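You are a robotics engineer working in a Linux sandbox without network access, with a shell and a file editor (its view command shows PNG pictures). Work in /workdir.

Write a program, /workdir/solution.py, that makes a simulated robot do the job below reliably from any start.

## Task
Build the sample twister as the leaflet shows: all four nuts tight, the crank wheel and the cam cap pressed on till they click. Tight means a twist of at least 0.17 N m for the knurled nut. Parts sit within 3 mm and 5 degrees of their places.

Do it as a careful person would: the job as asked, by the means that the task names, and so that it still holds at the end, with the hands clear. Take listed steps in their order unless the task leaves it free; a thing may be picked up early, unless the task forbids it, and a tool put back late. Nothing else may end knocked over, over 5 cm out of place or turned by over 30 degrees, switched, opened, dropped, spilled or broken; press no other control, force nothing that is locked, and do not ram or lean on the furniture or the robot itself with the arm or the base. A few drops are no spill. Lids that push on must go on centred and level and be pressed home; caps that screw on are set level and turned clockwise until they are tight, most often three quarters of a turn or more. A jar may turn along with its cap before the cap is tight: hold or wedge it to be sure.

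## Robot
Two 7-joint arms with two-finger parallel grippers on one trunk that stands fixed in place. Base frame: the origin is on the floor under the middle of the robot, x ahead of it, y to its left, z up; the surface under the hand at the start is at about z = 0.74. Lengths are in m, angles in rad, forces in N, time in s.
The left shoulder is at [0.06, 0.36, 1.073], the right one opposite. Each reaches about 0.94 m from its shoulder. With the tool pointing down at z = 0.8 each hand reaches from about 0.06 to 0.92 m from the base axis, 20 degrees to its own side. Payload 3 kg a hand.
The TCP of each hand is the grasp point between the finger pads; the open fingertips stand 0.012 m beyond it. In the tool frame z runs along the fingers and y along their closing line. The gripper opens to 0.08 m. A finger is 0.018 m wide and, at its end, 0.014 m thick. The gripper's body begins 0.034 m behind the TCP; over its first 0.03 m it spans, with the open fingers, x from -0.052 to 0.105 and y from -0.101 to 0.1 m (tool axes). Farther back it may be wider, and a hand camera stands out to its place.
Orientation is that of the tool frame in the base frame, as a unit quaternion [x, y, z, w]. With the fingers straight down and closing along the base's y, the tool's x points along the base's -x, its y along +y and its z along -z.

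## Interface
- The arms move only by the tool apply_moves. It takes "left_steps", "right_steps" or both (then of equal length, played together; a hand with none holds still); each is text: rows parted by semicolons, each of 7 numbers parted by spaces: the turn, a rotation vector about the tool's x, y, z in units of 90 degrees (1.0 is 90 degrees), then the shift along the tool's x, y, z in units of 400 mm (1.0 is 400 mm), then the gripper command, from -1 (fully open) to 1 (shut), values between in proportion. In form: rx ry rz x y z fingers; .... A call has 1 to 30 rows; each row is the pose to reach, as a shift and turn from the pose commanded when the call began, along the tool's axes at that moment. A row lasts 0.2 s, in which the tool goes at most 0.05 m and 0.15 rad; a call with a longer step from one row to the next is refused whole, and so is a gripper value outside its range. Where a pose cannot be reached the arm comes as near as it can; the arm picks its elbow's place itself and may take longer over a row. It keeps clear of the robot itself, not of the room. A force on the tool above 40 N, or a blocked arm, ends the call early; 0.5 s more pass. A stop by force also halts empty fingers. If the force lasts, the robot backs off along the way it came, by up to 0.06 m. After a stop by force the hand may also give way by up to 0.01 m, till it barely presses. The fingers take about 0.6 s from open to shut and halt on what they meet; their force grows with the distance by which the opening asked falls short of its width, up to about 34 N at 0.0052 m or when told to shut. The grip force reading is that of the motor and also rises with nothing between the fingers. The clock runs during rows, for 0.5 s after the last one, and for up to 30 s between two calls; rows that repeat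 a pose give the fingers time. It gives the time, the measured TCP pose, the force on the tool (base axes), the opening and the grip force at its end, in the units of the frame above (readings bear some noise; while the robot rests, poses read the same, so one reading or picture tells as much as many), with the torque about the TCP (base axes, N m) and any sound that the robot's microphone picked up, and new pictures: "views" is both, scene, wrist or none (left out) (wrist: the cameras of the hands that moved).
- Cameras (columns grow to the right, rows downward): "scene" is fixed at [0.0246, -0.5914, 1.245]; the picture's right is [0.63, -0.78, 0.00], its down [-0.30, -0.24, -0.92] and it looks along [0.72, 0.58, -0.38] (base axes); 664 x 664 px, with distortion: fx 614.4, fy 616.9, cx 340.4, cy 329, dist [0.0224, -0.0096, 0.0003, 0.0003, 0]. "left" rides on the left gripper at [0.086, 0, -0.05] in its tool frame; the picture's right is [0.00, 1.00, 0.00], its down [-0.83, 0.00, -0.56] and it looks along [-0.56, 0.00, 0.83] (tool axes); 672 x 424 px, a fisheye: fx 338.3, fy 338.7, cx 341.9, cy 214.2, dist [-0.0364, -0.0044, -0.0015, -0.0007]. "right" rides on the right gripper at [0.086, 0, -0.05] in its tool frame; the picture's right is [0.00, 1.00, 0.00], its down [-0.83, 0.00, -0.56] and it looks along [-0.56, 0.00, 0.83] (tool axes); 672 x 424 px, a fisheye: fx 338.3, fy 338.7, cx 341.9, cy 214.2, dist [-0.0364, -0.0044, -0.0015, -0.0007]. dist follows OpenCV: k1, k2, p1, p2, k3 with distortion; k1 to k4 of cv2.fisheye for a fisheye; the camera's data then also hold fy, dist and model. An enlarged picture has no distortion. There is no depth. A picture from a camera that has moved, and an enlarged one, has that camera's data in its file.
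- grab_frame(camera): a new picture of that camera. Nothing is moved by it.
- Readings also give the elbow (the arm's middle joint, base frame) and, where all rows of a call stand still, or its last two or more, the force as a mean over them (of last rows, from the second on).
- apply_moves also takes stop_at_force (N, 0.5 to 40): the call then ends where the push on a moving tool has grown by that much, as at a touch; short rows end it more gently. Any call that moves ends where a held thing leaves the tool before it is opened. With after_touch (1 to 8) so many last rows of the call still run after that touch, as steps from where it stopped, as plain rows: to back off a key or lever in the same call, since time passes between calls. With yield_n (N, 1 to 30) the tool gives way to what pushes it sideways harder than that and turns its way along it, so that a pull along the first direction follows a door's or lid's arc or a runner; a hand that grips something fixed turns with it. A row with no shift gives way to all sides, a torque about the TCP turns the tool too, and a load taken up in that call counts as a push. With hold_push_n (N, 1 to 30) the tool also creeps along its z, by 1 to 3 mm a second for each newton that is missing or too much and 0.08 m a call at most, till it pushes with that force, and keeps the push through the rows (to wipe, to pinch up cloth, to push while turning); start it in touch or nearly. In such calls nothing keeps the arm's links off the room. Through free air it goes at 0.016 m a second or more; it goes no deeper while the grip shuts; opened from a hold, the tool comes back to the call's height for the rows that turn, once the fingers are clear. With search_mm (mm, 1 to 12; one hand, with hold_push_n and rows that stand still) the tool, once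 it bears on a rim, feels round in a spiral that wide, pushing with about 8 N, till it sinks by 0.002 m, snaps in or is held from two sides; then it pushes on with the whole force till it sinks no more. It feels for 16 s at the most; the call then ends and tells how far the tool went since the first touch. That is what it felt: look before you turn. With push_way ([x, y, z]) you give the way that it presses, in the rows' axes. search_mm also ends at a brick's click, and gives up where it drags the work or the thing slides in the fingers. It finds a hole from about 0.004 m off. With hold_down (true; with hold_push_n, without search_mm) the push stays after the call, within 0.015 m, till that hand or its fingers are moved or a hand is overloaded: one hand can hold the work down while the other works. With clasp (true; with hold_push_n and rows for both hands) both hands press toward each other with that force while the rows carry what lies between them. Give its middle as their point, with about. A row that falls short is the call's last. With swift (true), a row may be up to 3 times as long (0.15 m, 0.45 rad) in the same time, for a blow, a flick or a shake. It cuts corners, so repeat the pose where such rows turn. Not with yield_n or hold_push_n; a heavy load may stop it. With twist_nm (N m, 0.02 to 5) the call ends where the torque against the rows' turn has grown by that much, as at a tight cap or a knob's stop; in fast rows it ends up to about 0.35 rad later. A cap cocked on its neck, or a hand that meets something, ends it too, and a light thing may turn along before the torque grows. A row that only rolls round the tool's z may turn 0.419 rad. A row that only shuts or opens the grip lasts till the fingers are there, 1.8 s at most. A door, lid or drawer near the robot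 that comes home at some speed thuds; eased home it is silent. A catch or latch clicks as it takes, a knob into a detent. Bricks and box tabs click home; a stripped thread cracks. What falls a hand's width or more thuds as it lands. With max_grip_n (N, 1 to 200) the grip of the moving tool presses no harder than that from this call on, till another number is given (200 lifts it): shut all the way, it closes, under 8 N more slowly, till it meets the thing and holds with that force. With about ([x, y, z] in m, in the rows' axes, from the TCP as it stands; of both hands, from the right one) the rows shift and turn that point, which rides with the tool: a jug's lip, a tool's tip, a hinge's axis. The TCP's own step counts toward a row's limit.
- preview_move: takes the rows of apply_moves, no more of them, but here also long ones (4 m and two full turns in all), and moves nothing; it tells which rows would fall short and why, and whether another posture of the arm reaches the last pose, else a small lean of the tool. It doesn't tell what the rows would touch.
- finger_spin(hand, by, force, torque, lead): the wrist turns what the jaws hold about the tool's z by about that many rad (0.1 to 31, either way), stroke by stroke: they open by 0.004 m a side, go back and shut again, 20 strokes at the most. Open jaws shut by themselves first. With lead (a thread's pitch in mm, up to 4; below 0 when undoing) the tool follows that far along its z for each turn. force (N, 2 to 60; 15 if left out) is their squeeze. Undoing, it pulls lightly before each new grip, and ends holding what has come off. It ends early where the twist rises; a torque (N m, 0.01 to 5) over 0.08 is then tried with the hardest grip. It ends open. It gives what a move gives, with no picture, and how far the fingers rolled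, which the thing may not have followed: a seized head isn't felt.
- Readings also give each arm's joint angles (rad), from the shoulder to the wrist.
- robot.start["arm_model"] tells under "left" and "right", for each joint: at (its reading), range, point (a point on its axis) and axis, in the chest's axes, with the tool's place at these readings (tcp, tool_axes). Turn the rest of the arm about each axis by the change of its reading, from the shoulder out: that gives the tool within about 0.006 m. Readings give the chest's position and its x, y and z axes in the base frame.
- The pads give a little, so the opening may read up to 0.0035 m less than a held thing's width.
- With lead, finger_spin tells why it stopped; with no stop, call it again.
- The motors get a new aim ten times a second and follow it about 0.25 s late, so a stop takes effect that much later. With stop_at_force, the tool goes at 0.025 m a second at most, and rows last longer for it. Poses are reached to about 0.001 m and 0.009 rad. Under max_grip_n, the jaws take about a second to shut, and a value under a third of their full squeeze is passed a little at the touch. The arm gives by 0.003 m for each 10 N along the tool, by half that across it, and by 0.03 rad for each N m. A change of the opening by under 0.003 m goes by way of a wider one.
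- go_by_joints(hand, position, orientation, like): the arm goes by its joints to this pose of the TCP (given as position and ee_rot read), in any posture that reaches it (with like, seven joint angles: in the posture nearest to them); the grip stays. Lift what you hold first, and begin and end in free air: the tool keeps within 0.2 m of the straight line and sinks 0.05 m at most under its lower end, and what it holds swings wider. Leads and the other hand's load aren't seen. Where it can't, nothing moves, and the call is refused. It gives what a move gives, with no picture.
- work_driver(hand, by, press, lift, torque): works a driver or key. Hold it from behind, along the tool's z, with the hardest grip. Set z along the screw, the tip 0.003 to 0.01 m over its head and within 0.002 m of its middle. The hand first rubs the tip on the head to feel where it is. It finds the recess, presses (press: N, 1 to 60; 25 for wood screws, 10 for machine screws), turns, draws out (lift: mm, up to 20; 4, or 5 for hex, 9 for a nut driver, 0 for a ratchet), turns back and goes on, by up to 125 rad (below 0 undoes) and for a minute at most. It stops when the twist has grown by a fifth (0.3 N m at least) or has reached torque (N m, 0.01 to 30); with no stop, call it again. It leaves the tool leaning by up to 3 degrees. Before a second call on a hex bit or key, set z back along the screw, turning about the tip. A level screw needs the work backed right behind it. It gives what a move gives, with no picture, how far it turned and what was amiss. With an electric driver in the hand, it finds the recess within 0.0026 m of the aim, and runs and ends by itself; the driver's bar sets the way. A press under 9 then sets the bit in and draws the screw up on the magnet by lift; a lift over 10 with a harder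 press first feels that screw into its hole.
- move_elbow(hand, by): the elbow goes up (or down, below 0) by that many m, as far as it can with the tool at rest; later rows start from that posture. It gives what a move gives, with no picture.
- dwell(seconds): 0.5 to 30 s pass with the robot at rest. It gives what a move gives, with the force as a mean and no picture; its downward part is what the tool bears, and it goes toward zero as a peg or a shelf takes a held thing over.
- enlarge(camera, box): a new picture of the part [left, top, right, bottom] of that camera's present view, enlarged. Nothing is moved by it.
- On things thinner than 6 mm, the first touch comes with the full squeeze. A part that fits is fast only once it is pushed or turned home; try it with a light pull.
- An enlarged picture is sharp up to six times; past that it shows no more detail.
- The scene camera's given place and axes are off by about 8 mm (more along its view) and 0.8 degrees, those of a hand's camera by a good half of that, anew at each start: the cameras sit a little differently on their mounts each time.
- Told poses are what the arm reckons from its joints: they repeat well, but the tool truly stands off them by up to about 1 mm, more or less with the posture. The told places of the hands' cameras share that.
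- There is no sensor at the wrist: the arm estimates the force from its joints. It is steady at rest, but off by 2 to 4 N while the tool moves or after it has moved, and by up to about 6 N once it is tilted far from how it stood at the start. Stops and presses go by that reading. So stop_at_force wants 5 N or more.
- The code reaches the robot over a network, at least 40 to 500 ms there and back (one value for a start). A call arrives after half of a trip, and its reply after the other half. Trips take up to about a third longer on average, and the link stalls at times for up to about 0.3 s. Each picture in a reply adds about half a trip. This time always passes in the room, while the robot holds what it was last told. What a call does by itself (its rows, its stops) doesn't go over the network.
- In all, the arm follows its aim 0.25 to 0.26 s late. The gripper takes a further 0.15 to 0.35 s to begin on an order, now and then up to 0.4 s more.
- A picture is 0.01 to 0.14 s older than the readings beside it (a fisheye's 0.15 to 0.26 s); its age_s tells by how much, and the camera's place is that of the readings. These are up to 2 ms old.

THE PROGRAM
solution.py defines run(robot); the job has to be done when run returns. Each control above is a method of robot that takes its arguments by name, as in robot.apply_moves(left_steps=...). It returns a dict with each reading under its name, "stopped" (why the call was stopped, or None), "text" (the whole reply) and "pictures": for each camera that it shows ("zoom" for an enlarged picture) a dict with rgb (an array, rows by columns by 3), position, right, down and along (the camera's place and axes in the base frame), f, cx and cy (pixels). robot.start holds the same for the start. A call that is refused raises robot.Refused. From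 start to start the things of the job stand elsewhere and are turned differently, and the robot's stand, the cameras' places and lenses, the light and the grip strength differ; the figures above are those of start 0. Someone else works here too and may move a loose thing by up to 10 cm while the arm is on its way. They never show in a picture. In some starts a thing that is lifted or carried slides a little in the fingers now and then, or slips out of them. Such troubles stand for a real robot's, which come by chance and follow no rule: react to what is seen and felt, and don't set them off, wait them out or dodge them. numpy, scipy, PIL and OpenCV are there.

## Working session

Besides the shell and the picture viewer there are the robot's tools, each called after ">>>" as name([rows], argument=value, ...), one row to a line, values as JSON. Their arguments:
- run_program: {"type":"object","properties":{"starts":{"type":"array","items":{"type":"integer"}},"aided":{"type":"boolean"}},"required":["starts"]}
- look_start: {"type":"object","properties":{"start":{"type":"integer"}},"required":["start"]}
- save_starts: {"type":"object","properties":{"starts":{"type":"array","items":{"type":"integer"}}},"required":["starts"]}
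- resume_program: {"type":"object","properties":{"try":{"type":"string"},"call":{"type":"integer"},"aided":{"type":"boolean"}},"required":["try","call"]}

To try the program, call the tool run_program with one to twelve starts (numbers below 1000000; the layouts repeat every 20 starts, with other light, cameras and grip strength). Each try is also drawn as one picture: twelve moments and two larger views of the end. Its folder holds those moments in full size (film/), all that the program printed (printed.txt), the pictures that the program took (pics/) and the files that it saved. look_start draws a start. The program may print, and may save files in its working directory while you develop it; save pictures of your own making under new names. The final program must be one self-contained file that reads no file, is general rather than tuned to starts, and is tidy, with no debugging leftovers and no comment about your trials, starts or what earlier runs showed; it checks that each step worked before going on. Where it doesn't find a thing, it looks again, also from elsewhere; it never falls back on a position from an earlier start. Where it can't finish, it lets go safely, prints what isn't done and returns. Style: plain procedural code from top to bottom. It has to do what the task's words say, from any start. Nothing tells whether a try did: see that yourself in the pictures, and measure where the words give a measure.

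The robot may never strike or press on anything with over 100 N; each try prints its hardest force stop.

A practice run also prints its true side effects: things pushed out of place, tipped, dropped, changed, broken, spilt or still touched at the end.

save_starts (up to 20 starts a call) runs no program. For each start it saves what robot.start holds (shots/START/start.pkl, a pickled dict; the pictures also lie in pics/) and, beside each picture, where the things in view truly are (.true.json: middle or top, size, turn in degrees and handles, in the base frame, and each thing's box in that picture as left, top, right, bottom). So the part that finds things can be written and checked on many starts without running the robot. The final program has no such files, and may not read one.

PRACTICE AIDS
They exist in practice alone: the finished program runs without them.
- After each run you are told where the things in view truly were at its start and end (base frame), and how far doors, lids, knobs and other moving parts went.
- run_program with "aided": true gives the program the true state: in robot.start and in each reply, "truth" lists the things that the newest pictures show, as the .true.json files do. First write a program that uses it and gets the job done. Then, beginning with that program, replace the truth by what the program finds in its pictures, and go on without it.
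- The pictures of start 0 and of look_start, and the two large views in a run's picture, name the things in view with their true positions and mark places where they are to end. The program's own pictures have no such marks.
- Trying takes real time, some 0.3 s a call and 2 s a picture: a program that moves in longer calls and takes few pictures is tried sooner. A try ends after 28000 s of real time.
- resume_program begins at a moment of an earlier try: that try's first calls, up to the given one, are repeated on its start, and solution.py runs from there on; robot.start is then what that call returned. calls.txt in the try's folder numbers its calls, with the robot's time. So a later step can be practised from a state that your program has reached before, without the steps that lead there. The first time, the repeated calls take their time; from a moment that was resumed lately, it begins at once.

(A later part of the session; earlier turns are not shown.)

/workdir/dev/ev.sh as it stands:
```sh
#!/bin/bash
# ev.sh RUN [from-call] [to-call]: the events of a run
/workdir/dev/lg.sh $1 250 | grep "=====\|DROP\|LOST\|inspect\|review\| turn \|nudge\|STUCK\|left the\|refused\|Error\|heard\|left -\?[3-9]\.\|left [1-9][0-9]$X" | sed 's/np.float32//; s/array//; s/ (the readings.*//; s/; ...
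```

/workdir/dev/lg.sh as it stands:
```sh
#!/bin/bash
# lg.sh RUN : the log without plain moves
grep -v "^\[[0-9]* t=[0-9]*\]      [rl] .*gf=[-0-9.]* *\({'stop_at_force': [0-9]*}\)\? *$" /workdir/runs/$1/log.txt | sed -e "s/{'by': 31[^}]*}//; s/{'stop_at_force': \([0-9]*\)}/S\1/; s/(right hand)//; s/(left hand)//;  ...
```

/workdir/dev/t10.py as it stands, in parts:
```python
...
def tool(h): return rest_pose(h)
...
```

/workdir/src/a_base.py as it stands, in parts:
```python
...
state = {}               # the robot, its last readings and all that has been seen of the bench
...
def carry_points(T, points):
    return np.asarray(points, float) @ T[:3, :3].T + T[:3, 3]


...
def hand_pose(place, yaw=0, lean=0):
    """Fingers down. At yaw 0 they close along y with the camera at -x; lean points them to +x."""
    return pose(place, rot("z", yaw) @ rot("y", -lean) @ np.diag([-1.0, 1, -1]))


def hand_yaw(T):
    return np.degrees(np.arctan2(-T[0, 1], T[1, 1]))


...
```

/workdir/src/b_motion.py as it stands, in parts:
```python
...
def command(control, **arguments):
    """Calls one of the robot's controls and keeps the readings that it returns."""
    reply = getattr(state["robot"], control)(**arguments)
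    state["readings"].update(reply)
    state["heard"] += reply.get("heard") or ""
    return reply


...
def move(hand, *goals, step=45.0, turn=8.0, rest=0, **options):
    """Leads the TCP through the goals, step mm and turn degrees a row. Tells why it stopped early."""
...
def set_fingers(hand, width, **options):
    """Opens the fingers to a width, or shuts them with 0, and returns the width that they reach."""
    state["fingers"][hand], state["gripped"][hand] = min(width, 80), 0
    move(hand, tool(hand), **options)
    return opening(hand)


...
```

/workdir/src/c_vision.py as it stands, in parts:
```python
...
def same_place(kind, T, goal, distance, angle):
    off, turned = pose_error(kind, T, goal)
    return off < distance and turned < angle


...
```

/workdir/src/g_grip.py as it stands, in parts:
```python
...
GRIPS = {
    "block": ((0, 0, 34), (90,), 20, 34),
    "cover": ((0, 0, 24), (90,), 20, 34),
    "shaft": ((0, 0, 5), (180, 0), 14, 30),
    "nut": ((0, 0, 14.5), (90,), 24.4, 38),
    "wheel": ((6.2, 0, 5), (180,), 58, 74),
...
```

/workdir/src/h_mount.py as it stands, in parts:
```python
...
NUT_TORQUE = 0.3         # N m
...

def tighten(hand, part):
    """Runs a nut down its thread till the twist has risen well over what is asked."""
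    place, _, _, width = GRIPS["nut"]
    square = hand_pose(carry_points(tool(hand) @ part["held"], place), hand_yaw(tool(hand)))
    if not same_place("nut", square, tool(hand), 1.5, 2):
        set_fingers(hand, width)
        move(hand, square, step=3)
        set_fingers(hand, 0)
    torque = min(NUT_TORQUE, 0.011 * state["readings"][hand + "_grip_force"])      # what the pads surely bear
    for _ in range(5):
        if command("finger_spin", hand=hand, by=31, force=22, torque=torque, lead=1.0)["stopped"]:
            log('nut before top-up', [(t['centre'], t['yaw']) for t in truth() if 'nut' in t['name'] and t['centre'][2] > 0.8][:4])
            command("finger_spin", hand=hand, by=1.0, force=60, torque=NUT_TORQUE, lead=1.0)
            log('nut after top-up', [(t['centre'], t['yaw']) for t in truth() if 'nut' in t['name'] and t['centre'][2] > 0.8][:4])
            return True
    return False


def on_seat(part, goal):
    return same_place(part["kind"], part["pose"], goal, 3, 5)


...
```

>>> run_program(starts=[100,102,107,108,109,110,114,115], aided=true)

```text
start 100: the program ran to its end; ended at 1193 s after 375 calls; force stops 0; side effects: none; picture: runs/022_start100/film.png
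truly, at the start (base frame, m): twister bed middle [0.826, 0.053, 0.788], turned -104.0 degrees; bearing block middle [0.721, -0.187, 0.771], turned -90.0 degrees; bearing cover middle [0.828, -0.187, 0.76], turned -90.0 degrees; bearing block middle [0.721, -0.242, 0.771], turned -90.0 degrees; bearing cover middle [0.828, -0.242, 0.76], turned -90.0 degrees; twister shaft middle [0.631, -0.262, 0.764], turned 0.0 degrees; tailstock slide middle [0.656, 0.31, 0.781], turned -90.0 degrees; tailstock spring middle [0.647, 0.435, 0.759], turned 180.0 degrees; brass jaw middle [0.746, 0.31, 0.757], turned -90.0 degrees; cam lever middle [0.781, 0.425, 0.756], turned -90.0 degrees; knurled nut middle [0.846, -0.307, 0.757], turned -90.0 degrees; knurled nut middle [0.794, -0.307, 0.757], turned -90.0 degrees; knurled nut middle [0.846, -0.367, 0.757], turned -90.0 degrees; knurled nut middle [0.731, -0.307, 0.757], turned -90.0 degrees; red crank wheel middle [0.749, -0.385, 0.778], turned 180.0 degrees; black cam cap middle [0.821, 0.31, 0.757], turned -90.0 degrees
truly, at the end (base frame, m): twister bed middle [0.652, 0.04, 0.788], turned -95.0 degrees; bearing block middle [0.647, -0.02, 0.778], turned -95.0 degrees; bearing cover middle [0.647, -0.02, 0.811], turned -95.0 degrees; bearing block middle [0.642, -0.085, 0.778], turned -95.0 degrees; bearing cover middle [0.642, -0.085, 0.811], turned -95.0 degrees; twister shaft middle [0.646, -0.044, 0.8], turned 176.0 degrees; tailstock slide middle [0.648, 0.133, 0.788], turned -95.0 degrees; tailstock spring middle [0.654, 0.077, 0.766], turned 175.0 degrees; brass jaw middle [0.652, 0.132, 0.8], turned -94.0 degrees; cam lever middle [0.604, 0.137, 0.802], turned -96.0 degrees; knurled nut middle [0.672, -0.087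, 0.83], turned -145.0 degrees; knurled nut middle [0.618, -0.018, 0.83], turned 156.0 degrees; knurled nut middle [0.612, -0.082, 0.83], turned -145.0 degrees; knurled nut middle [0.677, -0.022, 0.83], turned 168.0 degrees; red crank wheel middle [0.639, -0.136, 0.8], turned 176.0 degrees; black cam cap middle [0.63, 0.134, 0.818], turned -80.0 degrees
The twister is built.
1644 s 209 MB

start 102: the program ran to its end; ended at 1232 s after 375 calls; force stops 0; side effects: none; picture: runs/022_start102/film.png
truly, at the start (base frame, m): twister bed middle [0.844, 0.057, 0.788], turned -91.0 degrees; bearing block middle [0.721, -0.185, 0.771], turned -90.0 degrees; bearing cover middle [0.828, -0.185, 0.76], turned -90.0 degrees; bearing block middle [0.721, -0.24, 0.771], turned -90.0 degrees; bearing cover middle [0.828, -0.24, 0.76], turned -90.0 degrees; twister shaft middle [0.631, -0.26, 0.764], turned 0.0 degrees; tailstock slide middle [0.668, 0.291, 0.781], turned -90.0 degrees; tailstock spring middle [0.658, 0.416, 0.759], turned -180.0 degrees; brass jaw middle [0.758, 0.292, 0.757], turned -90.0 degrees; cam lever middle [0.791, 0.407, 0.756], turned -90.0 degrees; knurled nut middle [0.846, -0.305, 0.757], turned -90.0 degrees; knurled nut middle [0.794, -0.305, 0.757], turned -90.0 degrees; knurled nut middle [0.846, -0.365, 0.757], turned -90.0 degrees; knurled nut middle [0.731, -0.305, 0.757], turned -90.0 degrees; red crank wheel middle [0.749, -0.383, 0.778], turned 180.0 degrees; black cam cap middle [0.833, 0.293, 0.757], turned -90.0 degrees
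truly, at the end (base frame, m): twister bed middle [0.641, 0.04, 0.788], turned -92.0 degrees; bearing block middle [0.64, -0.02, 0.778], turned -91.0 degrees; bearing cover middle [0.639, -0.02, 0.811], turned -91.0 degrees; bearing block middle [0.638, -0.085, 0.778], turned -92.0 degrees; bearing cover middle [0.638, -0.085, 0.811], turned -91.0 degrees; twister shaft middle [0.639, -0.045, 0.799], turned -1.0 degrees; tailstock slide middle [0.633, 0.133, 0.788], turned -92.0 degrees; tailstock spring middle [0.641, 0.076, 0.766], turned -1.0 degrees; brass jaw middle [0.637, 0.134, 0.8], turned -92.0 degrees; cam lever middle [0.588, 0.135, 0.802], turned -92.0 degrees; knurled nut middle [0.668, -0.086, 0.83], turned -154.0 degrees; knurled nut middle [0.61, -0.019, 0.83], turned -153.0 degrees; knurled nut middle [0.608, -0.084, 0.83], turned -153.0 degrees; knurled nut middle [0.67, -0.021, 0.83], turned -110.0 degrees; red crank wheel middle [0.637, -0.137, 0.799], turned 179.0 degrees; black cam cap middle [0.614, 0.134, 0.818], turned -77.0 degrees
The twister is built.
1747 s 201 MB

start 107: the program ran to its end; ended at 1023 s after 358 calls; force stops 0; side effects: none; picture: runs/022_start107/film.png
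truly, at the start (base frame, m): twister bed middle [0.863, 0.033, 0.788], turned -95.0 degrees; bearing block middle [0.716, -0.186, 0.771], turned -89.0 degrees; bearing cover middle [0.823, -0.184, 0.76], turned -89.0 degrees; bearing block middle [0.718, -0.241, 0.771], turned -89.0 degrees; bearing cover middle [0.825, -0.239, 0.76], turned -89.0 degrees; twister shaft middle [0.628, -0.263, 0.764], turned 1.0 degrees; tailstock slide middle [0.658, 0.283, 0.781], turned -87.0 degrees; tailstock spring middle [0.642, 0.408, 0.759], turned -177.0 degrees; brass jaw middle [0.748, 0.288, 0.757], turned -87.0 degrees; cam lever middle [0.776, 0.405, 0.756], turned -87.0 degrees; knurled nut middle [0.844, -0.304, 0.757], turned -89.0 degrees; knurled nut middle [0.792, -0.305, 0.757], turned -89.0 degrees; knurled nut middle [0.845, -0.363, 0.757], turned -89.0 degrees; knurled nut middle [0.729, -0.306, 0.757], turned -89.0 degrees; red crank wheel middle [0.749, -0.384, 0.778], turned -179.0 degrees; black cam cap middle [0.823, 0.293, 0.757], turned -87.0 degrees
truly, at the end (base frame, m): twister bed middle [0.644, 0.038, 0.788], turned -95.0 degrees; bearing block middle [0.64, -0.023, 0.778], turned -95.0 degrees; bearing cover middle [0.639, -0.022, 0.811], turned -95.0 degrees; bearing block middle [0.634, -0.087, 0.778], turned -95.0 degrees; bearing cover middle [0.634, -0.087, 0.811], turned -94.0 degrees; twister shaft middle [0.637, -0.047, 0.799], turned -5.0 degrees; tailstock slide middle [0.658, 0.283, 0.781], turned -87.0 degrees; tailstock spring middle [0.642, 0.408, 0.759], turned -177.0 degrees; brass jaw middle [0.748, 0.288, 0.757], turned -87.0 degrees; cam lever middle [0.776, 0.405, 0.756], turned -87.0 degrees; knurled nut middle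 [0.664, -0.089, 0.83], turned -148.0 degrees; knurled nut middle [0.61, -0.02, 0.83], turned -151.0 degrees; knurled nut middle [0.74, -0.195, 0.757], turned -118.0 degrees; knurled nut middle [0.669, -0.025, 0.83], turned -110.0 degrees; red crank wheel middle [0.749, -0.384, 0.778], turned -179.0 degrees; black cam cap middle [0.823, 0.293, 0.757], turned -87.0 degrees
Stopped: a nut does not go on. Not fitted: nut, wheel, slide, spring, jaw, lever, cap.
1394 s 230 MB

start 108: the program ran to its end; ended at 1508 s after 495 calls; force stops 0; side effects: none; picture: runs/022_start108/film.png
truly, at the start (base frame, m): twister bed middle [0.851, 0.036, 0.788], turned -103.0 degrees; bearing block middle [0.721, -0.185, 0.771], turned -90.0 degrees; bearing cover middle [0.828, -0.185, 0.76], turned -90.0 degrees; bearing block middle [0.721, -0.24, 0.771], turned -90.0 degrees; bearing cover middle [0.828, -0.24, 0.76], turned -90.0 degrees; twister shaft middle [0.631, -0.26, 0.764], turned 0.0 degrees; tailstock slide middle [0.662, 0.307, 0.781], turned -93.0 degrees; tailstock spring middle [0.659, 0.432, 0.759], turned 177.0 degrees; brass jaw middle [0.752, 0.303, 0.757], turned -93.0 degrees; cam lever middle [0.792, 0.416, 0.756], turned -93.0 degrees; knurled nut middle [0.846, -0.305, 0.757], turned -90.0 degrees; knurled nut middle [0.794, -0.305, 0.757], turned -90.0 degrees; knurled nut middle [0.846, -0.365, 0.757], turned -90.0 degrees; knurled nut middle [0.731, -0.305, 0.757], turned -90.0 degrees; red crank wheel middle [0.749, -0.383, 0.778], turned 180.0 degrees; black cam cap middle [0.827, 0.299, 0.757], turned -93.0 degrees
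truly, at the end (base frame, m): twister bed middle [0.657, 0.042, 0.788], turned -101.0 degrees; bearing block middle [0.646, -0.017, 0.778], turned -101.0 degrees; bearing cover middle [0.646, -0.017, 0.811], turned -101.0 degrees; bearing block middle [0.633, -0.081, 0.778], turned -101.0 degrees; bearing cover middle [0.633, -0.081, 0.811], turned 79.0 degrees; twister shaft middle [0.641, -0.041, 0.799], turned -11.0 degrees; tailstock slide middle [0.663, 0.135, 0.788], turned -101.0 degrees; tailstock spring middle [0.665, 0.077, 0.766], turned 169.0 degrees; brass jaw middle [0.667, 0.134, 0.8], turned -101.0 degrees; cam lever middle [0.62, 0.144, 0.802], turned -102.0 degrees; knurled nut middle [0.663, -0.086, 0.83], turned -159.0 degrees; knurled nut middle [0.616, -0.011, 0.83], turned -158.0 degrees; knurled nut middle [0.604, -0.075, 0.83], turned -155.0 degrees; knurled nut middle [0.675, -0.023, 0.83], turned -111.0 degrees; red crank wheel middle [0.624, -0.132, 0.799], turned 169.0 degrees; black cam cap middle [0.645, 0.139, 0.818], turned -88.0 degrees
The twister is built.
1981 s 221 MB

start 109: the program ran to its end; ended at 1275 s after 390 calls; force stops 0; side effects: none; picture: runs/022_start109/film.png
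truly, at the start (base frame, m): twister bed middle [0.83, 0.039, 0.788], turned -89.0 degrees; bearing block middle [0.721, -0.185, 0.771], turned -90.0 degrees; bearing cover middle [0.828, -0.185, 0.76], turned -90.0 degrees; bearing block middle [0.721, -0.24, 0.771], turned -90.0 degrees; bearing cover middle [0.828, -0.24, 0.76], turned -90.0 degrees; twister shaft middle [0.631, -0.26, 0.764], turned 0.0 degrees; tailstock slide middle [0.673, 0.294, 0.781], turned -85.0 degrees; tailstock spring middle [0.653, 0.417, 0.759], turned -175.0 degrees; brass jaw middle [0.763, 0.301, 0.757], turned -85.0 degrees; cam lever middle [0.787, 0.419, 0.756], turned -85.0 degrees; knurled nut middle [0.846, -0.305, 0.757], turned -90.0 degrees; knurled nut middle [0.794, -0.305, 0.757], turned -90.0 degrees; knurled nut middle [0.846, -0.365, 0.757], turned -90.0 degrees; knurled nut middle [0.731, -0.305, 0.757], turned -90.0 degrees; red crank wheel middle [0.749, -0.383, 0.778], turned 180.0 degrees; black cam cap middle [0.837, 0.307, 0.757], turned -85.0 degrees
truly, at the end (base frame, m): twister bed middle [0.649, 0.039, 0.788], turned -103.0 degrees; bearing block middle [0.636, -0.02, 0.778], turned -103.0 degrees; bearing cover middle [0.636, -0.02, 0.811], turned -103.0 degrees; bearing block middle [0.622, -0.083, 0.778], turned -103.0 degrees; bearing cover middle [0.622, -0.083, 0.811], turned -103.0 degrees; twister shaft middle [0.631, -0.044, 0.799], turned -12.0 degrees; tailstock slide middle [0.659, 0.13, 0.788], turned -102.0 degrees; tailstock spring middle [0.656, 0.074, 0.766], turned -13.0 degrees; brass jaw middle [0.663, 0.129, 0.8], turned -102.0 degrees; cam lever middle [0.615, 0.14, 0.802], turned -103.0 degrees; knurled nut middle [0.651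, -0.09, 0.831], turned 87.0 degrees; knurled nut middle [0.607, -0.013, 0.83], turned -159.0 degrees; knurled nut middle [0.592, -0.077, 0.83], turned -164.0 degrees; knurled nut middle [0.665, -0.027, 0.83], turned -115.0 degrees; red crank wheel middle [0.611, -0.134, 0.799], turned 168.0 degrees; black cam cap middle [0.641, 0.134, 0.818], turned -83.0 degrees
The twister is built.
1729 s 206 MB

start 110: the program ran to its end; ended at 1227 s after 396 calls; force stops 0; side effects: none; picture: runs/022_start110/film.png
truly, at the start (base frame, m): twister bed middle [0.85, 0.029, 0.788], turned -77.0 degrees; bearing block middle [0.712, -0.195, 0.771], turned -88.0 degrees; bearing cover middle [0.819, -0.191, 0.76], turned -88.0 degrees; bearing block middle [0.714, -0.25, 0.771], turned -88.0 degrees; bearing cover middle [0.821, -0.246, 0.76], turned -88.0 degrees; twister shaft middle [0.625, -0.273, 0.764], turned 2.0 degrees; tailstock slide middle [0.661, 0.299, 0.781], turned -91.0 degrees; tailstock spring middle [0.654, 0.424, 0.759], turned 179.0 degrees; brass jaw middle [0.751, 0.297, 0.757], turned -91.0 degrees; cam lever middle [0.788, 0.411, 0.756], turned -91.0 degrees; knurled nut middle [0.842, -0.31, 0.757], turned -88.0 degrees; knurled nut middle [0.79, -0.312, 0.757], turned -88.0 degrees; knurled nut middle [0.844, -0.37, 0.757], turned -88.0 degrees; knurled nut middle [0.727, -0.315, 0.757], turned -88.0 degrees; red crank wheel middle [0.748, -0.392, 0.778], turned -178.0 degrees; black cam cap middle [0.826, 0.295, 0.757], turned -91.0 degrees
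truly, at the end (base frame, m): twister bed middle [0.653, 0.019, 0.788], turned -97.0 degrees; bearing block middle [0.646, -0.04, 0.778], turned -98.0 degrees; bearing cover middle [0.646, -0.04, 0.811], turned -98.0 degrees; bearing block middle [0.637, -0.105, 0.778], turned -97.0 degrees; bearing cover middle [0.637, -0.105, 0.811], turned -97.0 degrees; twister shaft middle [0.643, -0.064, 0.799], turned -7.0 degrees; tailstock slide middle [0.654, 0.112, 0.788], turned -97.0 degrees; tailstock spring middle [0.657, 0.055, 0.766], turned -7.0 degrees; brass jaw middle [0.658, 0.111, 0.8], turned -97.0 degrees; cam lever middle [0.61, 0.117, 0.802], turned -97.0 degrees; knurled nut middle [0.667, -0.108, 0.83], turned -148.0 degrees; knurled nut middle [0.616, -0.036, 0.83], turned -152.0 degrees; knurled nut middle [0.608, -0.101, 0.83], turned -149.0 degrees; knurled nut middle [0.675, -0.044, 0.83], turned -103.0 degrees; red crank wheel middle [0.631, -0.156, 0.799], turned 172.0 degrees; black cam cap middle [0.636, 0.114, 0.818], turned -83.0 degrees
The twister is built.
1708 s 202 MB

start 114: the program ran to its end; ended at 1314 s after 408 calls; force stops 0; side effects: none; picture: runs/022_start114/film.png
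truly, at the start (base frame, m): twister bed middle [0.837, 0.061, 0.788], turned -81.0 degrees; bearing block middle [0.721, -0.185, 0.771], turned -90.0 degrees; bearing cover middle [0.828, -0.185, 0.76], turned -90.0 degrees; bearing block middle [0.721, -0.24, 0.771], turned -90.0 degrees; bearing cover middle [0.828, -0.24, 0.76], turned -90.0 degrees; twister shaft middle [0.631, -0.26, 0.764], turned 0.0 degrees; tailstock slide middle [0.671, 0.308, 0.781], turned -88.0 degrees; tailstock spring middle [0.657, 0.433, 0.759], turned -178.0 degrees; brass jaw middle [0.761, 0.311, 0.757], turned -88.0 degrees; cam lever middle [0.791, 0.428, 0.756], turned -88.0 degrees; knurled nut middle [0.846, -0.305, 0.757], turned -90.0 degrees; knurled nut middle [0.794, -0.305, 0.757], turned -90.0 degrees; knurled nut middle [0.846, -0.365, 0.757], turned -90.0 degrees; knurled nut middle [0.731, -0.305, 0.757], turned -90.0 degrees; red crank wheel middle [0.749, -0.383, 0.778], turned 180.0 degrees; black cam cap middle [0.836, 0.314, 0.757], turned -88.0 degrees
truly, at the end (base frame, m): twister bed middle [0.648, 0.043, 0.788], turned -95.0 degrees; bearing block middle [0.643, -0.016, 0.778], turned -95.0 degrees; bearing cover middle [0.643, -0.016, 0.811], turned -95.0 degrees; bearing block middle [0.638, -0.081, 0.778], turned -95.0 degrees; bearing cover middle [0.638, -0.081, 0.811], turned -95.0 degrees; twister shaft middle [0.641, -0.04, 0.8], turned -5.0 degrees; tailstock slide middle [0.645, 0.135, 0.788], turned -95.0 degrees; tailstock spring middle [0.65, 0.079, 0.766], turned -4.0 degrees; brass jaw middle [0.649, 0.134, 0.8], turned -95.0 degrees; cam lever middle [0.601, 0.139, 0.802], turned -96.0 degrees; knurled nut middle [0.668, -0.084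, 0.83], turned -147.0 degrees; knurled nut middle [0.613, -0.014, 0.83], turned -150.0 degrees; knurled nut middle [0.608, -0.079, 0.83], turned -149.0 degrees; knurled nut middle [0.673, -0.019, 0.83], turned -103.0 degrees; red crank wheel middle [0.633, -0.132, 0.8], turned 175.0 degrees; black cam cap middle [0.627, 0.137, 0.818], turned -78.0 degrees
The twister is built.
1746 s 248 MB

start 115: the program ran to its end; ended at 1246 s after 383 calls; force stops 1, the hardest at 40 N; side effects: none; picture: runs/022_start115/film.png
truly, at the start (base frame, m): twister bed middle [0.846, 0.022, 0.788], turned -61.0 degrees; bearing block middle [0.716, -0.194, 0.771], turned -90.0 degrees; bearing cover middle [0.823, -0.195, 0.76], turned -90.0 degrees; bearing block middle [0.716, -0.249, 0.771], turned -90.0 degrees; bearing cover middle [0.823, -0.25, 0.76], turned -90.0 degrees; twister shaft middle [0.626, -0.269, 0.764], turned -1.0 degrees; tailstock slide middle [0.665, 0.302, 0.781], turned -88.0 degrees; tailstock spring middle [0.652, 0.427, 0.759], turned -178.0 degrees; brass jaw middle [0.755, 0.305, 0.757], turned -88.0 degrees; cam lever middle [0.786, 0.421, 0.756], turned -88.0 degrees; knurled nut middle [0.841, -0.315, 0.757], turned -90.0 degrees; knurled nut middle [0.789, -0.315, 0.757], turned -90.0 degrees; knurled nut middle [0.84, -0.375, 0.757], turned -90.0 degrees; knurled nut middle [0.726, -0.314, 0.757], turned -90.0 degrees; red crank wheel middle [0.743, -0.392, 0.778], turned 179.0 degrees; black cam cap middle [0.83, 0.307, 0.757], turned -88.0 degrees
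truly, at the end (base frame, m): twister bed middle [0.662, 0.046, 0.788], turned -101.0 degrees; bearing block middle [0.651, -0.013, 0.778], turned -101.0 degrees; bearing cover middle [0.651, -0.013, 0.811], turned -101.0 degrees; bearing block middle [0.639, -0.077, 0.778], turned -101.0 degrees; bearing cover middle [0.639, -0.077, 0.811], turned -101.0 degrees; twister shaft middle [0.646, -0.037, 0.799], turned -11.0 degrees; tailstock slide middle [0.669, 0.139, 0.788], turned -100.0 degrees; tailstock spring middle [0.67, 0.083, 0.766], turned 169.0 degrees; brass jaw middle [0.672, 0.139, 0.8], turned -101.0 degrees; cam lever middle [0.625, 0.147, 0.802], turned -101.0 degrees; knurled nut middle [0.668, -0.082, 0.83], turned -154.0 degrees; knurled nut middle [0.621, -0.007, 0.83], turned -158.0 degrees; knurled nut middle [0.609, -0.071, 0.83], turned -170.0 degrees; knurled nut middle [0.68, -0.018, 0.83], turned -111.0 degrees; red crank wheel middle [0.629, -0.127, 0.799], turned 169.0 degrees; black cam cap middle [0.65, 0.142, 0.818], turned -85.0 degrees
The twister is built.
1757 s 202 MB
```

```bash
cd /workdir; for s in 100 109 115; do echo == $s; grep "finger_spin\|top-up" runs/022_start$s/log.txt | sed "s/{'by': \([0-9.]*\), 'force': \([0-9]*\), 'torque': \([0-9.]*\)[0-9]*, 'lead': 1.0}/by\1 f\2 t\3/; s/F=\[[^]]*\] //" | python3 -c "
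import sys,re
for l in sys.stdin:
    if 'top-up' in l:
        v=eval(l[l.index('[(') :]) if '[(' in l else []
        print(l.split()[3],[(round(c[0]*1000),round(c[1]*1000),round(c[2]*1000),y) for c,y in v])
    else: print(l[:230].rstrip())
"; done
```

```text
== 100
[163 t=338]     finger_spin r [677.5 -22.1 842.6] yaw=-95.1 M=[-0.12, -0.14, -0.08] w=35.7 gf=0.0 by31 f22 t0.23099999999999998 {'fingers rolled': 17.279, 'strokes': 7}
[164 t=407]     finger_spin r [677.9 -22.2 839.4] yaw=-95.8 M=[0.05, -0.07, -0.05] w=35.7 gf=0.1 by31 f22 t0.23099999999999998 {'fingers rolled': 18.85, 'strokes': 7}
[165 t=431]     finger_spin r [678.1 -21.7 838.4] yaw=10.1 M=[0.1, -0.2, -0.07] w=35.7 gf=0.0 by31 f22 t0.23099999999999998 {'fingers rolled': 2.182, 'strokes': 3} the twist at the wrist rose to the torque asked for
before [(678, -22, 830, 168.0)]
[166 t=444]     finger_spin r [678.1 -21.7 838.5] yaw=8.9 M=[-0.06, -0.23, -0.04] w=35.7 gf=0.0 by1.0 f60 t0.3 {'fingers rolled': 0.035, 'strokes': 2} the twist at the wrist rose to the torque asked for
after [(678, -22, 830, 168.0)]
[185 t=528]     finger_spin r [617.8 -17.7 842.8] yaw=-95.3 M=[-0.04, -0.07, -0.01] w=36.9 gf=0.1 by31 f22 t0.2266 {'fingers rolled': 17.279, 'strokes': 7}
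[186 t=596]     finger_spin r [617.8 -16.9 839.7] yaw=-95.7 M=[-0.16, -0.28, -0.16] w=35.7 gf=0.1 by31 f22 t0.2266 {'fingers rolled': 18.85, 'strokes': 7}
[187 t=620]     finger_spin r [617.8 -17.2 839.2] yaw=-45.3 M=[-0.14, -0.04, -0.11] w=35.7 gf=0.1 by31 f22 t0.2266 {'fingers rolled': 2.618, 'strokes': 3} the twist at the wrist rose to the torque asked for
before [(618, -17, 830, 157.0), (678, -22, 830, 168.0)]
[188 t=633]     finger_spin r [617.8 -17.1 838.8] yaw=-52.0 M=[-0.02, -0.08, -0.19] w=36.1 gf=0.0 by1.0 f60 t0.3 {'fingers rolled': 0.017, 'strokes': 2} the twist at the wrist rose to the torque asked for
after [(618, -17, 830, 156.0), (678, -22, 830, 168.0)]
[207 t=717]     finger_spin r [672.4 -87.3 841.2] yaw=-105.5 M=[0.07, 0.07, -0.1] w=35.7 gf=0.0 by31 f22 t0.22769999999999999 {'fingers rolled': 17.453, 'strokes': 7}
[208 t=786]     finger_spin r [672.3 -86.9 839.1] yaw=-106.7 M=[0.09, -0.27, 0.06] w=35.7 gf=0.1 by31 f22 t0.22769999999999999 {'fingers rolled': 18.85, 'strokes': 7}
[209 t=808]     finger_spin r [672.  -86.7 838.8] yaw=-30.4 M=[0.05, -0.26, -0.04] w=35.7 gf=0.2 by31 f22 t0.22769999999999999 {'fingers rolled': 1.484, 'strokes': 3} the twist at the wrist rose to the torque asked for
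before [(673, -87, 830, -143.0), (618, -18, 830, 156.0), (678, -22, 830, 168.0)]
[210 t=821]     finger_spin r [672.3 -86.9 838.8] yaw=-33.9 M=[0.07, 0.01, -0.11] w=35.7 gf=0.0 by1.0 f60 t0.3 {'fingers rolled': 0.035, 'strokes': 2} the twist at the wrist rose to the torque asked for
after [(673, -87, 830, -145.0), (618, -18, 830, 156.0), (678, -22, 830, 168.0)]
[229 t=906]     finger_spin r [612.4 -82.7 841.6] yaw=-105.5 M=[0.21, -0.12, -0.07] w=35.7 gf=0.1 by31 f22 t0.22439999999999996 {'fingers rolled': 17.453, 'strokes': 7}
[230 t=974]     finger_spin r [612.7 -81.7 840. ] yaw=-106.0 M=[-0.04, 0.01, -0.28] w=35.7 gf=0.1 by31 f22 t0.22439999999999996 {'fingers rolled': 18.85, 'strokes': 7}
[231 t=997]     finger_spin r [611.9 -82.4 839.6] yaw=14.1 M=[-0.09, -0.12, -0.12] w=35.7 gf=0.1 by31 f22 t0.22439999999999996 {'fingers rolled': 1.763, 'strokes': 3} the twist at the wrist rose to the torque asked for
before [(672, -87, 830, -145.0), (618, -18, 830, 156.0), (612, -82, 830, -144.0), (677, -22, 830, 168.0)]
[232 t=1011]     finger_spin r [611.7 -82.4 839.6] yaw=11.1 M=[0.06, -0.29, -0.29] w=35.7 gf=0.0 by1.0 f60 t0.3 {'fingers rolled': 0.035, 'strokes': 2} the twist at the wrist rose to the torque asked for
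after [(672, -87, 830, -145.0), (618, -18, 830, 156.0), (612, -82, 830, -145.0), (677, -22, 830, 168.0)]
== 109
[173 t=381]     finger_spin r [665.6 -25.5 840.5] yaw=-93.1 M=[-0.22, 0.07, 0.02] w=35.9 gf=0.1 by31 f22 t0.3 {'fingers rolled': 17.104, 'strokes': 6}
[174 t=444]     finger_spin r [665.4 -26.3 838.4] yaw=-93.8 M=[-0.13, -0.15, -0.04] w=35.9 gf=0.1 by31 f22 t0.3 {'fingers rolled': 15.708, 'strokes': 6}
[175 t=488]     finger_spin r [665.3 -26.7 837.9] yaw=0.7 M=[-0.06, -0.06, 0.13] w=36.6 gf=0.1 by31 f22 t0.3 {'fingers rolled': 5.236, 'strokes': 5} the twist at the wrist rose to the torque asked for
before [(666, -26, 830, -112.0)]
[176 t=502]     finger_spin r [665.9 -26.6 838.1] yaw=-2.9 M=[0.15, -0.08, 0.05] w=35.5 gf=0.2 by1.0 f60 t0.3 {'fingers rolled': 0.017, 'strokes': 2} the twist at the wrist rose to the torque asked for
after [(666, -26, 830, -116.0)]
[198 t=594]     finger_spin r [607.  -13.6 842. ] yaw=-93.1 M=[0.04, -0.05, 0.03] w=35.7 gf=0.0 by31 f22 t0.3 {'fingers rolled': 17.104, 'strokes': 6}
[199 t=655]     finger_spin r [607.  -13.5 839.3] yaw=-94.3 M=[0.06, -0.12, -0.03] w=35.7 gf=0.2 by31 f22 t0.3 {'fingers rolled': 15.708, 'strokes': 6}
[200 t=699]     finger_spin r [607.1 -13.5 839.6] yaw=1.1 M=[-0.12, -0.1, 0.02] w=36.6 gf=0.0 by31 f22 t0.3 {'fingers rolled': 5.672, 'strokes': 5} the twist at the wrist rose to the torque asked for
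before [(607, -13, 830, -157.0), (666, -26, 830, -116.0)]
[201 t=713]     finger_spin r [607.3 -13.5 839.7] yaw=-0.9 M=[0.05, -0.1, 0.1] w=35.5 gf=0.1 by1.0 f60 t0.3 {'fingers rolled': 0.017, 'strokes': 2} the twist at the wrist rose to the torque asked for
after [(607, -13, 830, -159.0), (666, -26, 830, -116.0)]
[220 t=802]     finger_spin r [651.1 -90.5 841.9] yaw=-103.5 M=[-0.14, 0.12, 0.03] w=35.7 gf=0.1 by31 f22 t0.3 {'fingers rolled': 17.279, 'strokes': 7}
[221 t=865]     finger_spin r [650.9 -90.4 839.5] yaw=-103.6 M=[0.24, -0.18, 0.09] w=35.7 gf=0.1 by31 f22 t0.3 {'fingers rolled': 15.708, 'strokes': 6}
[222 t=867]     finger_spin r [650.9 -90.4 839.5] yaw=-103.6 M=[0.28, -0.15, 0.12] w=22.8 gf=19.4 by31 f22 t0.3 {'fingers rolled': 0.0, 'strokes': 0} the grip shut on nothing
before [(651, -90, 831, 144.0), (607, -13, 830, -159.0), (665, -27, 830, -116.0)]
[223 t=881]     finger_spin r [650.9 -90.1 839.5] yaw=-100.2 M=[-0.19, -0.23, 0.05] w=36.0 gf=0.1 by1.0 f60 t0.3 {'fingers rolled': 0.995, 'strokes': 1}
after [(651, -90, 831, 87.0), (607, -13, 830, -159.0), (665, -27, 830, -116.0)]
[242 t=973]     finger_spin r [592.8 -76.8 842.7] yaw=-103.5 M=[0.04, -0.21, 0.06] w=35.9 gf=0.1 by31 f22 t0.3 {'fingers rolled': 17.279, 'strokes': 7}
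[243 t=1034]     finger_spin r [592.4 -77.1 841.2] yaw=-103.8 M=[-0.05, -0.07, -0.01] w=35.9 gf=0.0 by31 f22 t0.3 {'fingers rolled': 15.708, 'strokes': 6}
[244 t=1070]     finger_spin r [591.6 -77.  840.2] yaw=0.8 M=[-0.06, -0.19, -0.02] w=35.9 gf=0.0 by31 f22 t0.3 {'fingers rolled': 5.253, 'strokes': 4} the twist at the wrist rose to the torque asked for
before [(651, -90, 831, 87.0), (607, -13, 830, -159.0), (593, -77, 830, -155.0), (665, -27, 830, -116.0)]
[245 t=1084]     finger_spin r [592.5 -77.  840.1] yaw=-6.9 M=[0.13, -0.19, -0.02] w=35.5 gf=0.1 by1.0 f60 t0.3 {'fingers rolled': 0.035, 'strokes': 2} the twist at the wrist rose to the torque asked for
after [(651, -90, 831, 87.0), (607, -13, 830, -159.0), (592, -77, 830, -164.0), (665, -27, 830, -116.0)]
== 115
[171 t=360]     finger_spin r [682.  -18.7 841.8] yaw=-90.8 M=[-0.05, -0.15, 0.01] w=35.9 gf=0.1 by31 f22 t0.3 {'fingers rolled': 17.104, 'strokes': 6}
[172 t=420]     finger_spin r [681.6 -18.7 839.3] yaw=-91.3 M=[-0.02, -0.04, 0.0] w=35.9 gf=0.0 by31 f22 t0.3 {'fingers rolled': 15.708, 'strokes': 6}
[173 t=456]     finger_spin r [681.5 -18.6 838.8] yaw=7.8 M=[-0.06, -0.04, -0.11] w=35.9 gf=0.3 by31 f22 t0.3 {'fingers rolled': 5.219, 'strokes': 4} the twist at the wrist rose to the torque asked for
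before [(681, -18, 830, -102.0)]
[174 t=469]     finger_spin r [681.7 -18.6 838.7] yaw=2.3 M=[-0.06, -0.32, -0.14] w=35.5 gf=0.1 by1.0 f60 t0.3 {'fingers rolled': 0.035, 'strokes': 2} the twist at the wrist rose to the torque asked for
after [(681, -18, 830, -111.0)]
[193 t=554]     finger_spin r [622.7  -8.  841.1] yaw=-91.2 M=[0.0, 0.1, 0.03] w=35.9 gf=0.1 by31 f22 t0.3 {'fingers rolled': 17.104, 'strokes': 6}
[194 t=615]     finger_spin r [622.7  -7.4 839.2] yaw=-91.5 M=[-0.15, -0.16, 0.05] w=36.7 gf=0.0 by31 f22 t0.3 {'fingers rolled': 15.708, 'strokes': 6}
[195 t=651]     finger_spin r [622.4  -7.7 837.9] yaw=2.3 M=[-0.05, -0.05, -0.05] w=35.9 gf=0.1 by31 f22 t0.3 {'fingers rolled': 5.341, 'strokes': 4} the twist at the wrist rose to the torque asked for
before [(622, -7, 830, -152.0), (681, -18, 830, -111.0)]
[196 t=664]     finger_spin r [622.8  -7.8 838.1] yaw=-0.5 M=[-0.01, -0.05, 0.04] w=35.5 gf=0.0 by1.0 f60 t0.3 {'fingers rolled': 0.017, 'strokes': 2} the twist at the wrist rose to the torque asked for
after [(622, -7, 830, -158.0), (681, -18, 830, -111.0)]
[215 t=750]     finger_spin r [669.5 -82.6 840.2] yaw=-101.6 M=[-0.11, 0.04, 0.06] w=35.9 gf=0.0 by31 f22 t0.3 {'fingers rolled': 17.279, 'strokes': 7}
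[216 t=811]     finger_spin r [669.2 -83.2 837.3] yaw=-101.9 M=[-0.02, -0.25, -0.07] w=35.9 gf=0.1 by31 f22 t0.3 {'fingers rolled': 15.708, 'strokes': 6}
[217 t=847]     finger_spin r [668.8 -82.8 836.1] yaw=4.4 M=[-0.09, -0.03, -0.07] w=36.3 gf=0.0 by31 f22 t0.3 {'fingers rolled': 5.341, 'strokes': 4} the twist at the wrist rose to the torque asked for
before [(669, -82, 830, -151.0), (622, -7, 830, -158.0), (681, -18, 830, -111.0)]
[218 t=860]     finger_spin r [669.  -82.7 836. ] yaw=3.9 M=[0.07, 0.04, -0.03] w=35.9 gf=0.0 by1.0 f60 t0.3 {'fingers rolled': 0.017, 'strokes': 2} the twist at the wrist rose to the torque asked for
after [(669, -82, 830, -154.0), (622, -7, 830, -158.0), (681, -18, 830, -111.0)]
[239 t=952]     finger_spin r [610.  -72.  841.9] yaw=-102.5 M=[0.02, -0.06, 0.02] w=36.7 gf=0.1 by31 f22 t0.3 {'fingers rolled': 17.279, 'strokes': 7}
[240 t=1012]     finger_spin r [609.4 -71.3 839.1] yaw=-103.1 M=[0.01, -0.01, 0.11] w=35.9 gf=0.0 by31 f22 t0.3 {'fingers rolled': 15.708, 'strokes': 6}
[241 t=1057]     finger_spin r [609.7 -71.3 838.3] yaw=-10.4 M=[0.04, 0.04, 0.0] w=36.7 gf=0.1 by31 f22 t0.3 {'fingers rolled': 5.236, 'strokes': 5} the twist at the wrist rose to the torque asked for
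before [(668, -82, 830, -154.0), (621, -7, 830, -158.0), (609, -71, 830, -169.0), (680, -18, 830, -111.0)]
[242 t=1070]     finger_spin r [609.8 -71.3 838.3] yaw=-11.5 M=[0.04, 0.07, 0.03] w=35.5 gf=0.1 by1.0 f60 t0.3 {'fingers rolled': 0.017, 'strokes': 2} the twist at the wrist rose to the torque asked for
after [(668, -82, 830, -154.0), (621, -7, 830, -158.0), (609, -71, 830, -170.0), (680, -18, 830, -111.0)]
```

```bash
cd /workdir; python3 - <<'E'
p='src/h_mount.py'; s=open(p).read()
a=s.index('def tighten'); b=s.index('def on_seat')
s=s[:a]+'''def spin(hand, angle, squeeze, torque):
    """Turns a nut between the fingers by an angle in rad. Tells whether the twist rose to the torque."""
    reply = command("finger_spin", hand=hand, by=angle, force=squeeze, torque=torque, lead=1.0)
    return "rose to the torque" in (reply["stopped"] or "")


def tighten(hand, part):
    """Runs a nut down its thread till the twist has twice risen well over what is asked."""
    place, _, _, width = GRIPS["nut"]
    square = hand_pose(carry_points(tool(hand) @ part["held"], place), hand_yaw(tool(hand)))
    if not same_place("nut", square, tool(hand), 1.5, 2):
        set_fingers(hand, width)
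        move(hand, square, step=3)
        set_fingers(hand, 0)
    sure = np.clip(0.011 * state["readings"][hand + "_grip_force"], 0.2, NUT_TORQUE)      # what the pads bear
    return any(spin(hand, 31, 22, sure) and (spin(hand, 1, 60, NUT_TORQUE) or spin(hand, 1, 60, sure))
               for _ in range(6))


'''+s[b:]
open(p,'w').write(s)
E
W=200 dev/ev.sh 022_start107 200 400 | head -40; dev/lg.sh 022_start107 230 | grep "sight nut\|close nut\|TRUTH" | tail -16; grep -B3 -A3 "above\|over 40\|40 N" runs/022_start115/log.txt | cut -c1-220 | head -20
```

```text
[220] ===== nut
[242] ===== nut
[301] left 10 off aim [ 0.18 0.69 -10 -0.25 0.12 -0.27]
[309] left 10 off aim [ 0.69 -0.27 -10 -0.04 0.11 -0.27]
[326] left 11 off aim [ 0.55 0.19 -11 -0.4 -0.17 0.04]
[334] left 10 off aim [ -0.22 -0.02 -10 -0.6 0.07 -0.52]
[251 t=930] sight nut(611.2,-84.2,848.9,-32.8|0.77) bed(648.9,38.8,740.4,-93.3|0.76) slid [ 0.81 0.49 -0.38 0.12 -0.36 0. ] base [ 0. 0.04 -0.19 0.09 0.2 -0.19]
[259 t=939] TRUTH nut(613, -86, 855) y-117 t0
[260 t=939] sight nut(612.4,-85.5,848.6,-33.3|0.75) bed(648.7,38.8,740.4,-93.4|0.79) slid [-0.36 -0.24 0.24 -0.09 -0.25 -0. ] base [-0.02 -0.2 0.02 0.09 0.11 -0.12]
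[269 t=948] sight nut(611.3,-84.7,848.4,-33.3|0.69) bed(648.5,39.1,740.3,-93.4|0.77) slid [-0.13 0.61 0.34 0.12 -0.43 0. ] base [-0.27 -0.16 -0.1 0.05 0.06 -0.06]
[277 t=958] TRUTH shaft(642, -47, 799) y-4 t90; nut(670, -89, 830) y-146 t0; nut(614, -21, 830) y-150 t0
[278 t=958] sight nut(610.6,-85.2,848.9,-33.4|0.70) bed(647.8,38.8,740.4,-93.8|0.77) slid [ 0.03 -0.3 0.19 -0.06 0.09 -0. ] base [ 0.35 -0.69 0.12 -0.01 -0.02 -0.33]
[286 t=967] TRUTH bed(646, 38, 788) y-94 t0; block(642, -23, 778) y-94 t0; cover(642, -22, 811) y-94 t0; block(637, -87, 778) y-94 t0; cover(637, -87, 811) y-94 t0; nut(667, -89, 830) y-147 t0; nut(610, -86, 854) y-117 t0; nut(672
[287 t=967] sight nut(609.1,-85.2,848.1,-33.9|0.75) bed(646.4,38.6,740.4,-94.3|0.75) slid [-0.28 -0.35 0.35 -0.04 0.22 -0. ] base [ 0.25 -1.34 -0.01 -0.06 0.03 -0.51]
[295 t=976] TRUTH shaft(639, -47, 799) y-4 t90; nut(611, -20, 830) y-150 t0; nut(607, -85, 855) y-117 t1
[296 t=976] sight nut(606.7,-84.7,848.7,-34.4|0.70) bed(645.8,38.7,740.2,-94.6|0.76) slid [ 0.23 -0.19 0.13 -0.05 0.28 -0. ] base [-0.01 -0.69 -0.16 -0.02 0. -0.35]
[304 t=983] sight nut(604.9,-84.4,848.7,-34.9|0.72) bed(645.8,38.5,740.4,-94.6|0.77) slid [-0.06 0.13 -0.09 0.01 -0.08 0. ] base [ 0.2 0.07 0.17 -0.04 -0.04 0. ]
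[312 t=991] sight nut(605.9,-84.8,849.2,-34.9|0.74) bed(645.6,38.6,740.2,-94.6|0.76) slid [ 0.14 0.09 0.03 -0. -0.01 -0. ] base [-0.12 -0.2 -0.22 0.01 0.01 0.05]
[320 t=1000] TRUTH cover(639, -22, 811) y-95 t0; block(634, -87, 778) y-95 t0; cover(634, -87, 811) y-94 t0; nut(664, -89, 830) y-148 t0; nut(669, -25, 830) y-110 t0
[321 t=1000] sight nut(605.5,-84.7,849.6,-34.5|0.73) bed(644.8,38.5,740.2,-95.0|0.74) slid [-0.16 -0.19 -0.14 -0.01 -0.09 -0. ] base [ 0.21 -0.82 0.05 0.02 -0.01 -0.42]
[328 t=1008] TRUTH nut(604, -85, 855) y-118 t0
[329 t=1008] sight nut(604.1,-84.5,848.0,-35.0|0.70) bed(644.7,38.6,740.1,-95.0|0.74) slid [-0.39 0.36 0.56 0.1 -0.2 0. ] base [-0.08 -0.05 -0.09 -0.04 0.02 0. ]
[33 t=67]      l [774.3  58.  805.3] yaw=-61.2 F=[-0.2, 0.2, 0.3] M=[0.16, -0.03, -0.13] w=30.0 gf=0.0   
[34 t=69]      l [774.7  59.4 770.8] yaw=-61.2 F=[-0.3, 1.7, -0.4] M=[-0.06, 0.14, -0.06] w=30.0 gf=0.1 {'stop_at_force': 8}  
[35 t=70]      l [774.9  59.2 771. ] yaw=-61.3 F=[1.4, -0.7, 1.4] M=[0.08, 0.23, -0.03] w=7.8 gf=37.0   
[36 t=73]      l [727.7  72.8 773. ] yaw=-59.0 F=[2.8, -0.1, -1.7] M=[0.01, 0.31, -0.1] w=7.8 gf=36.7   row 11 (left hand): passed its limit at 40 N (the readings are from af
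[37 t=74]      l [727.7  72.8 773.1] yaw=-59.0 F=[0.8, 0.0, -0.3] M=[0.24, 0.33, -0.15] w=30.0 gf=0.0   
[38 t=75]      l [727.   73.2 806.9] yaw=-59.0 F=[1.1, -0.3, -0.8] M=[0.12, 0.1, 0.0] w=30.0 gf=0.1   
[39 t=78]      l [727.3  38.4 962.6] yaw=-0.0 F=[1.1, -0.3, -0.5] M=[0.08, 0.25, -0.1] w=30.0 gf=0.0   
```

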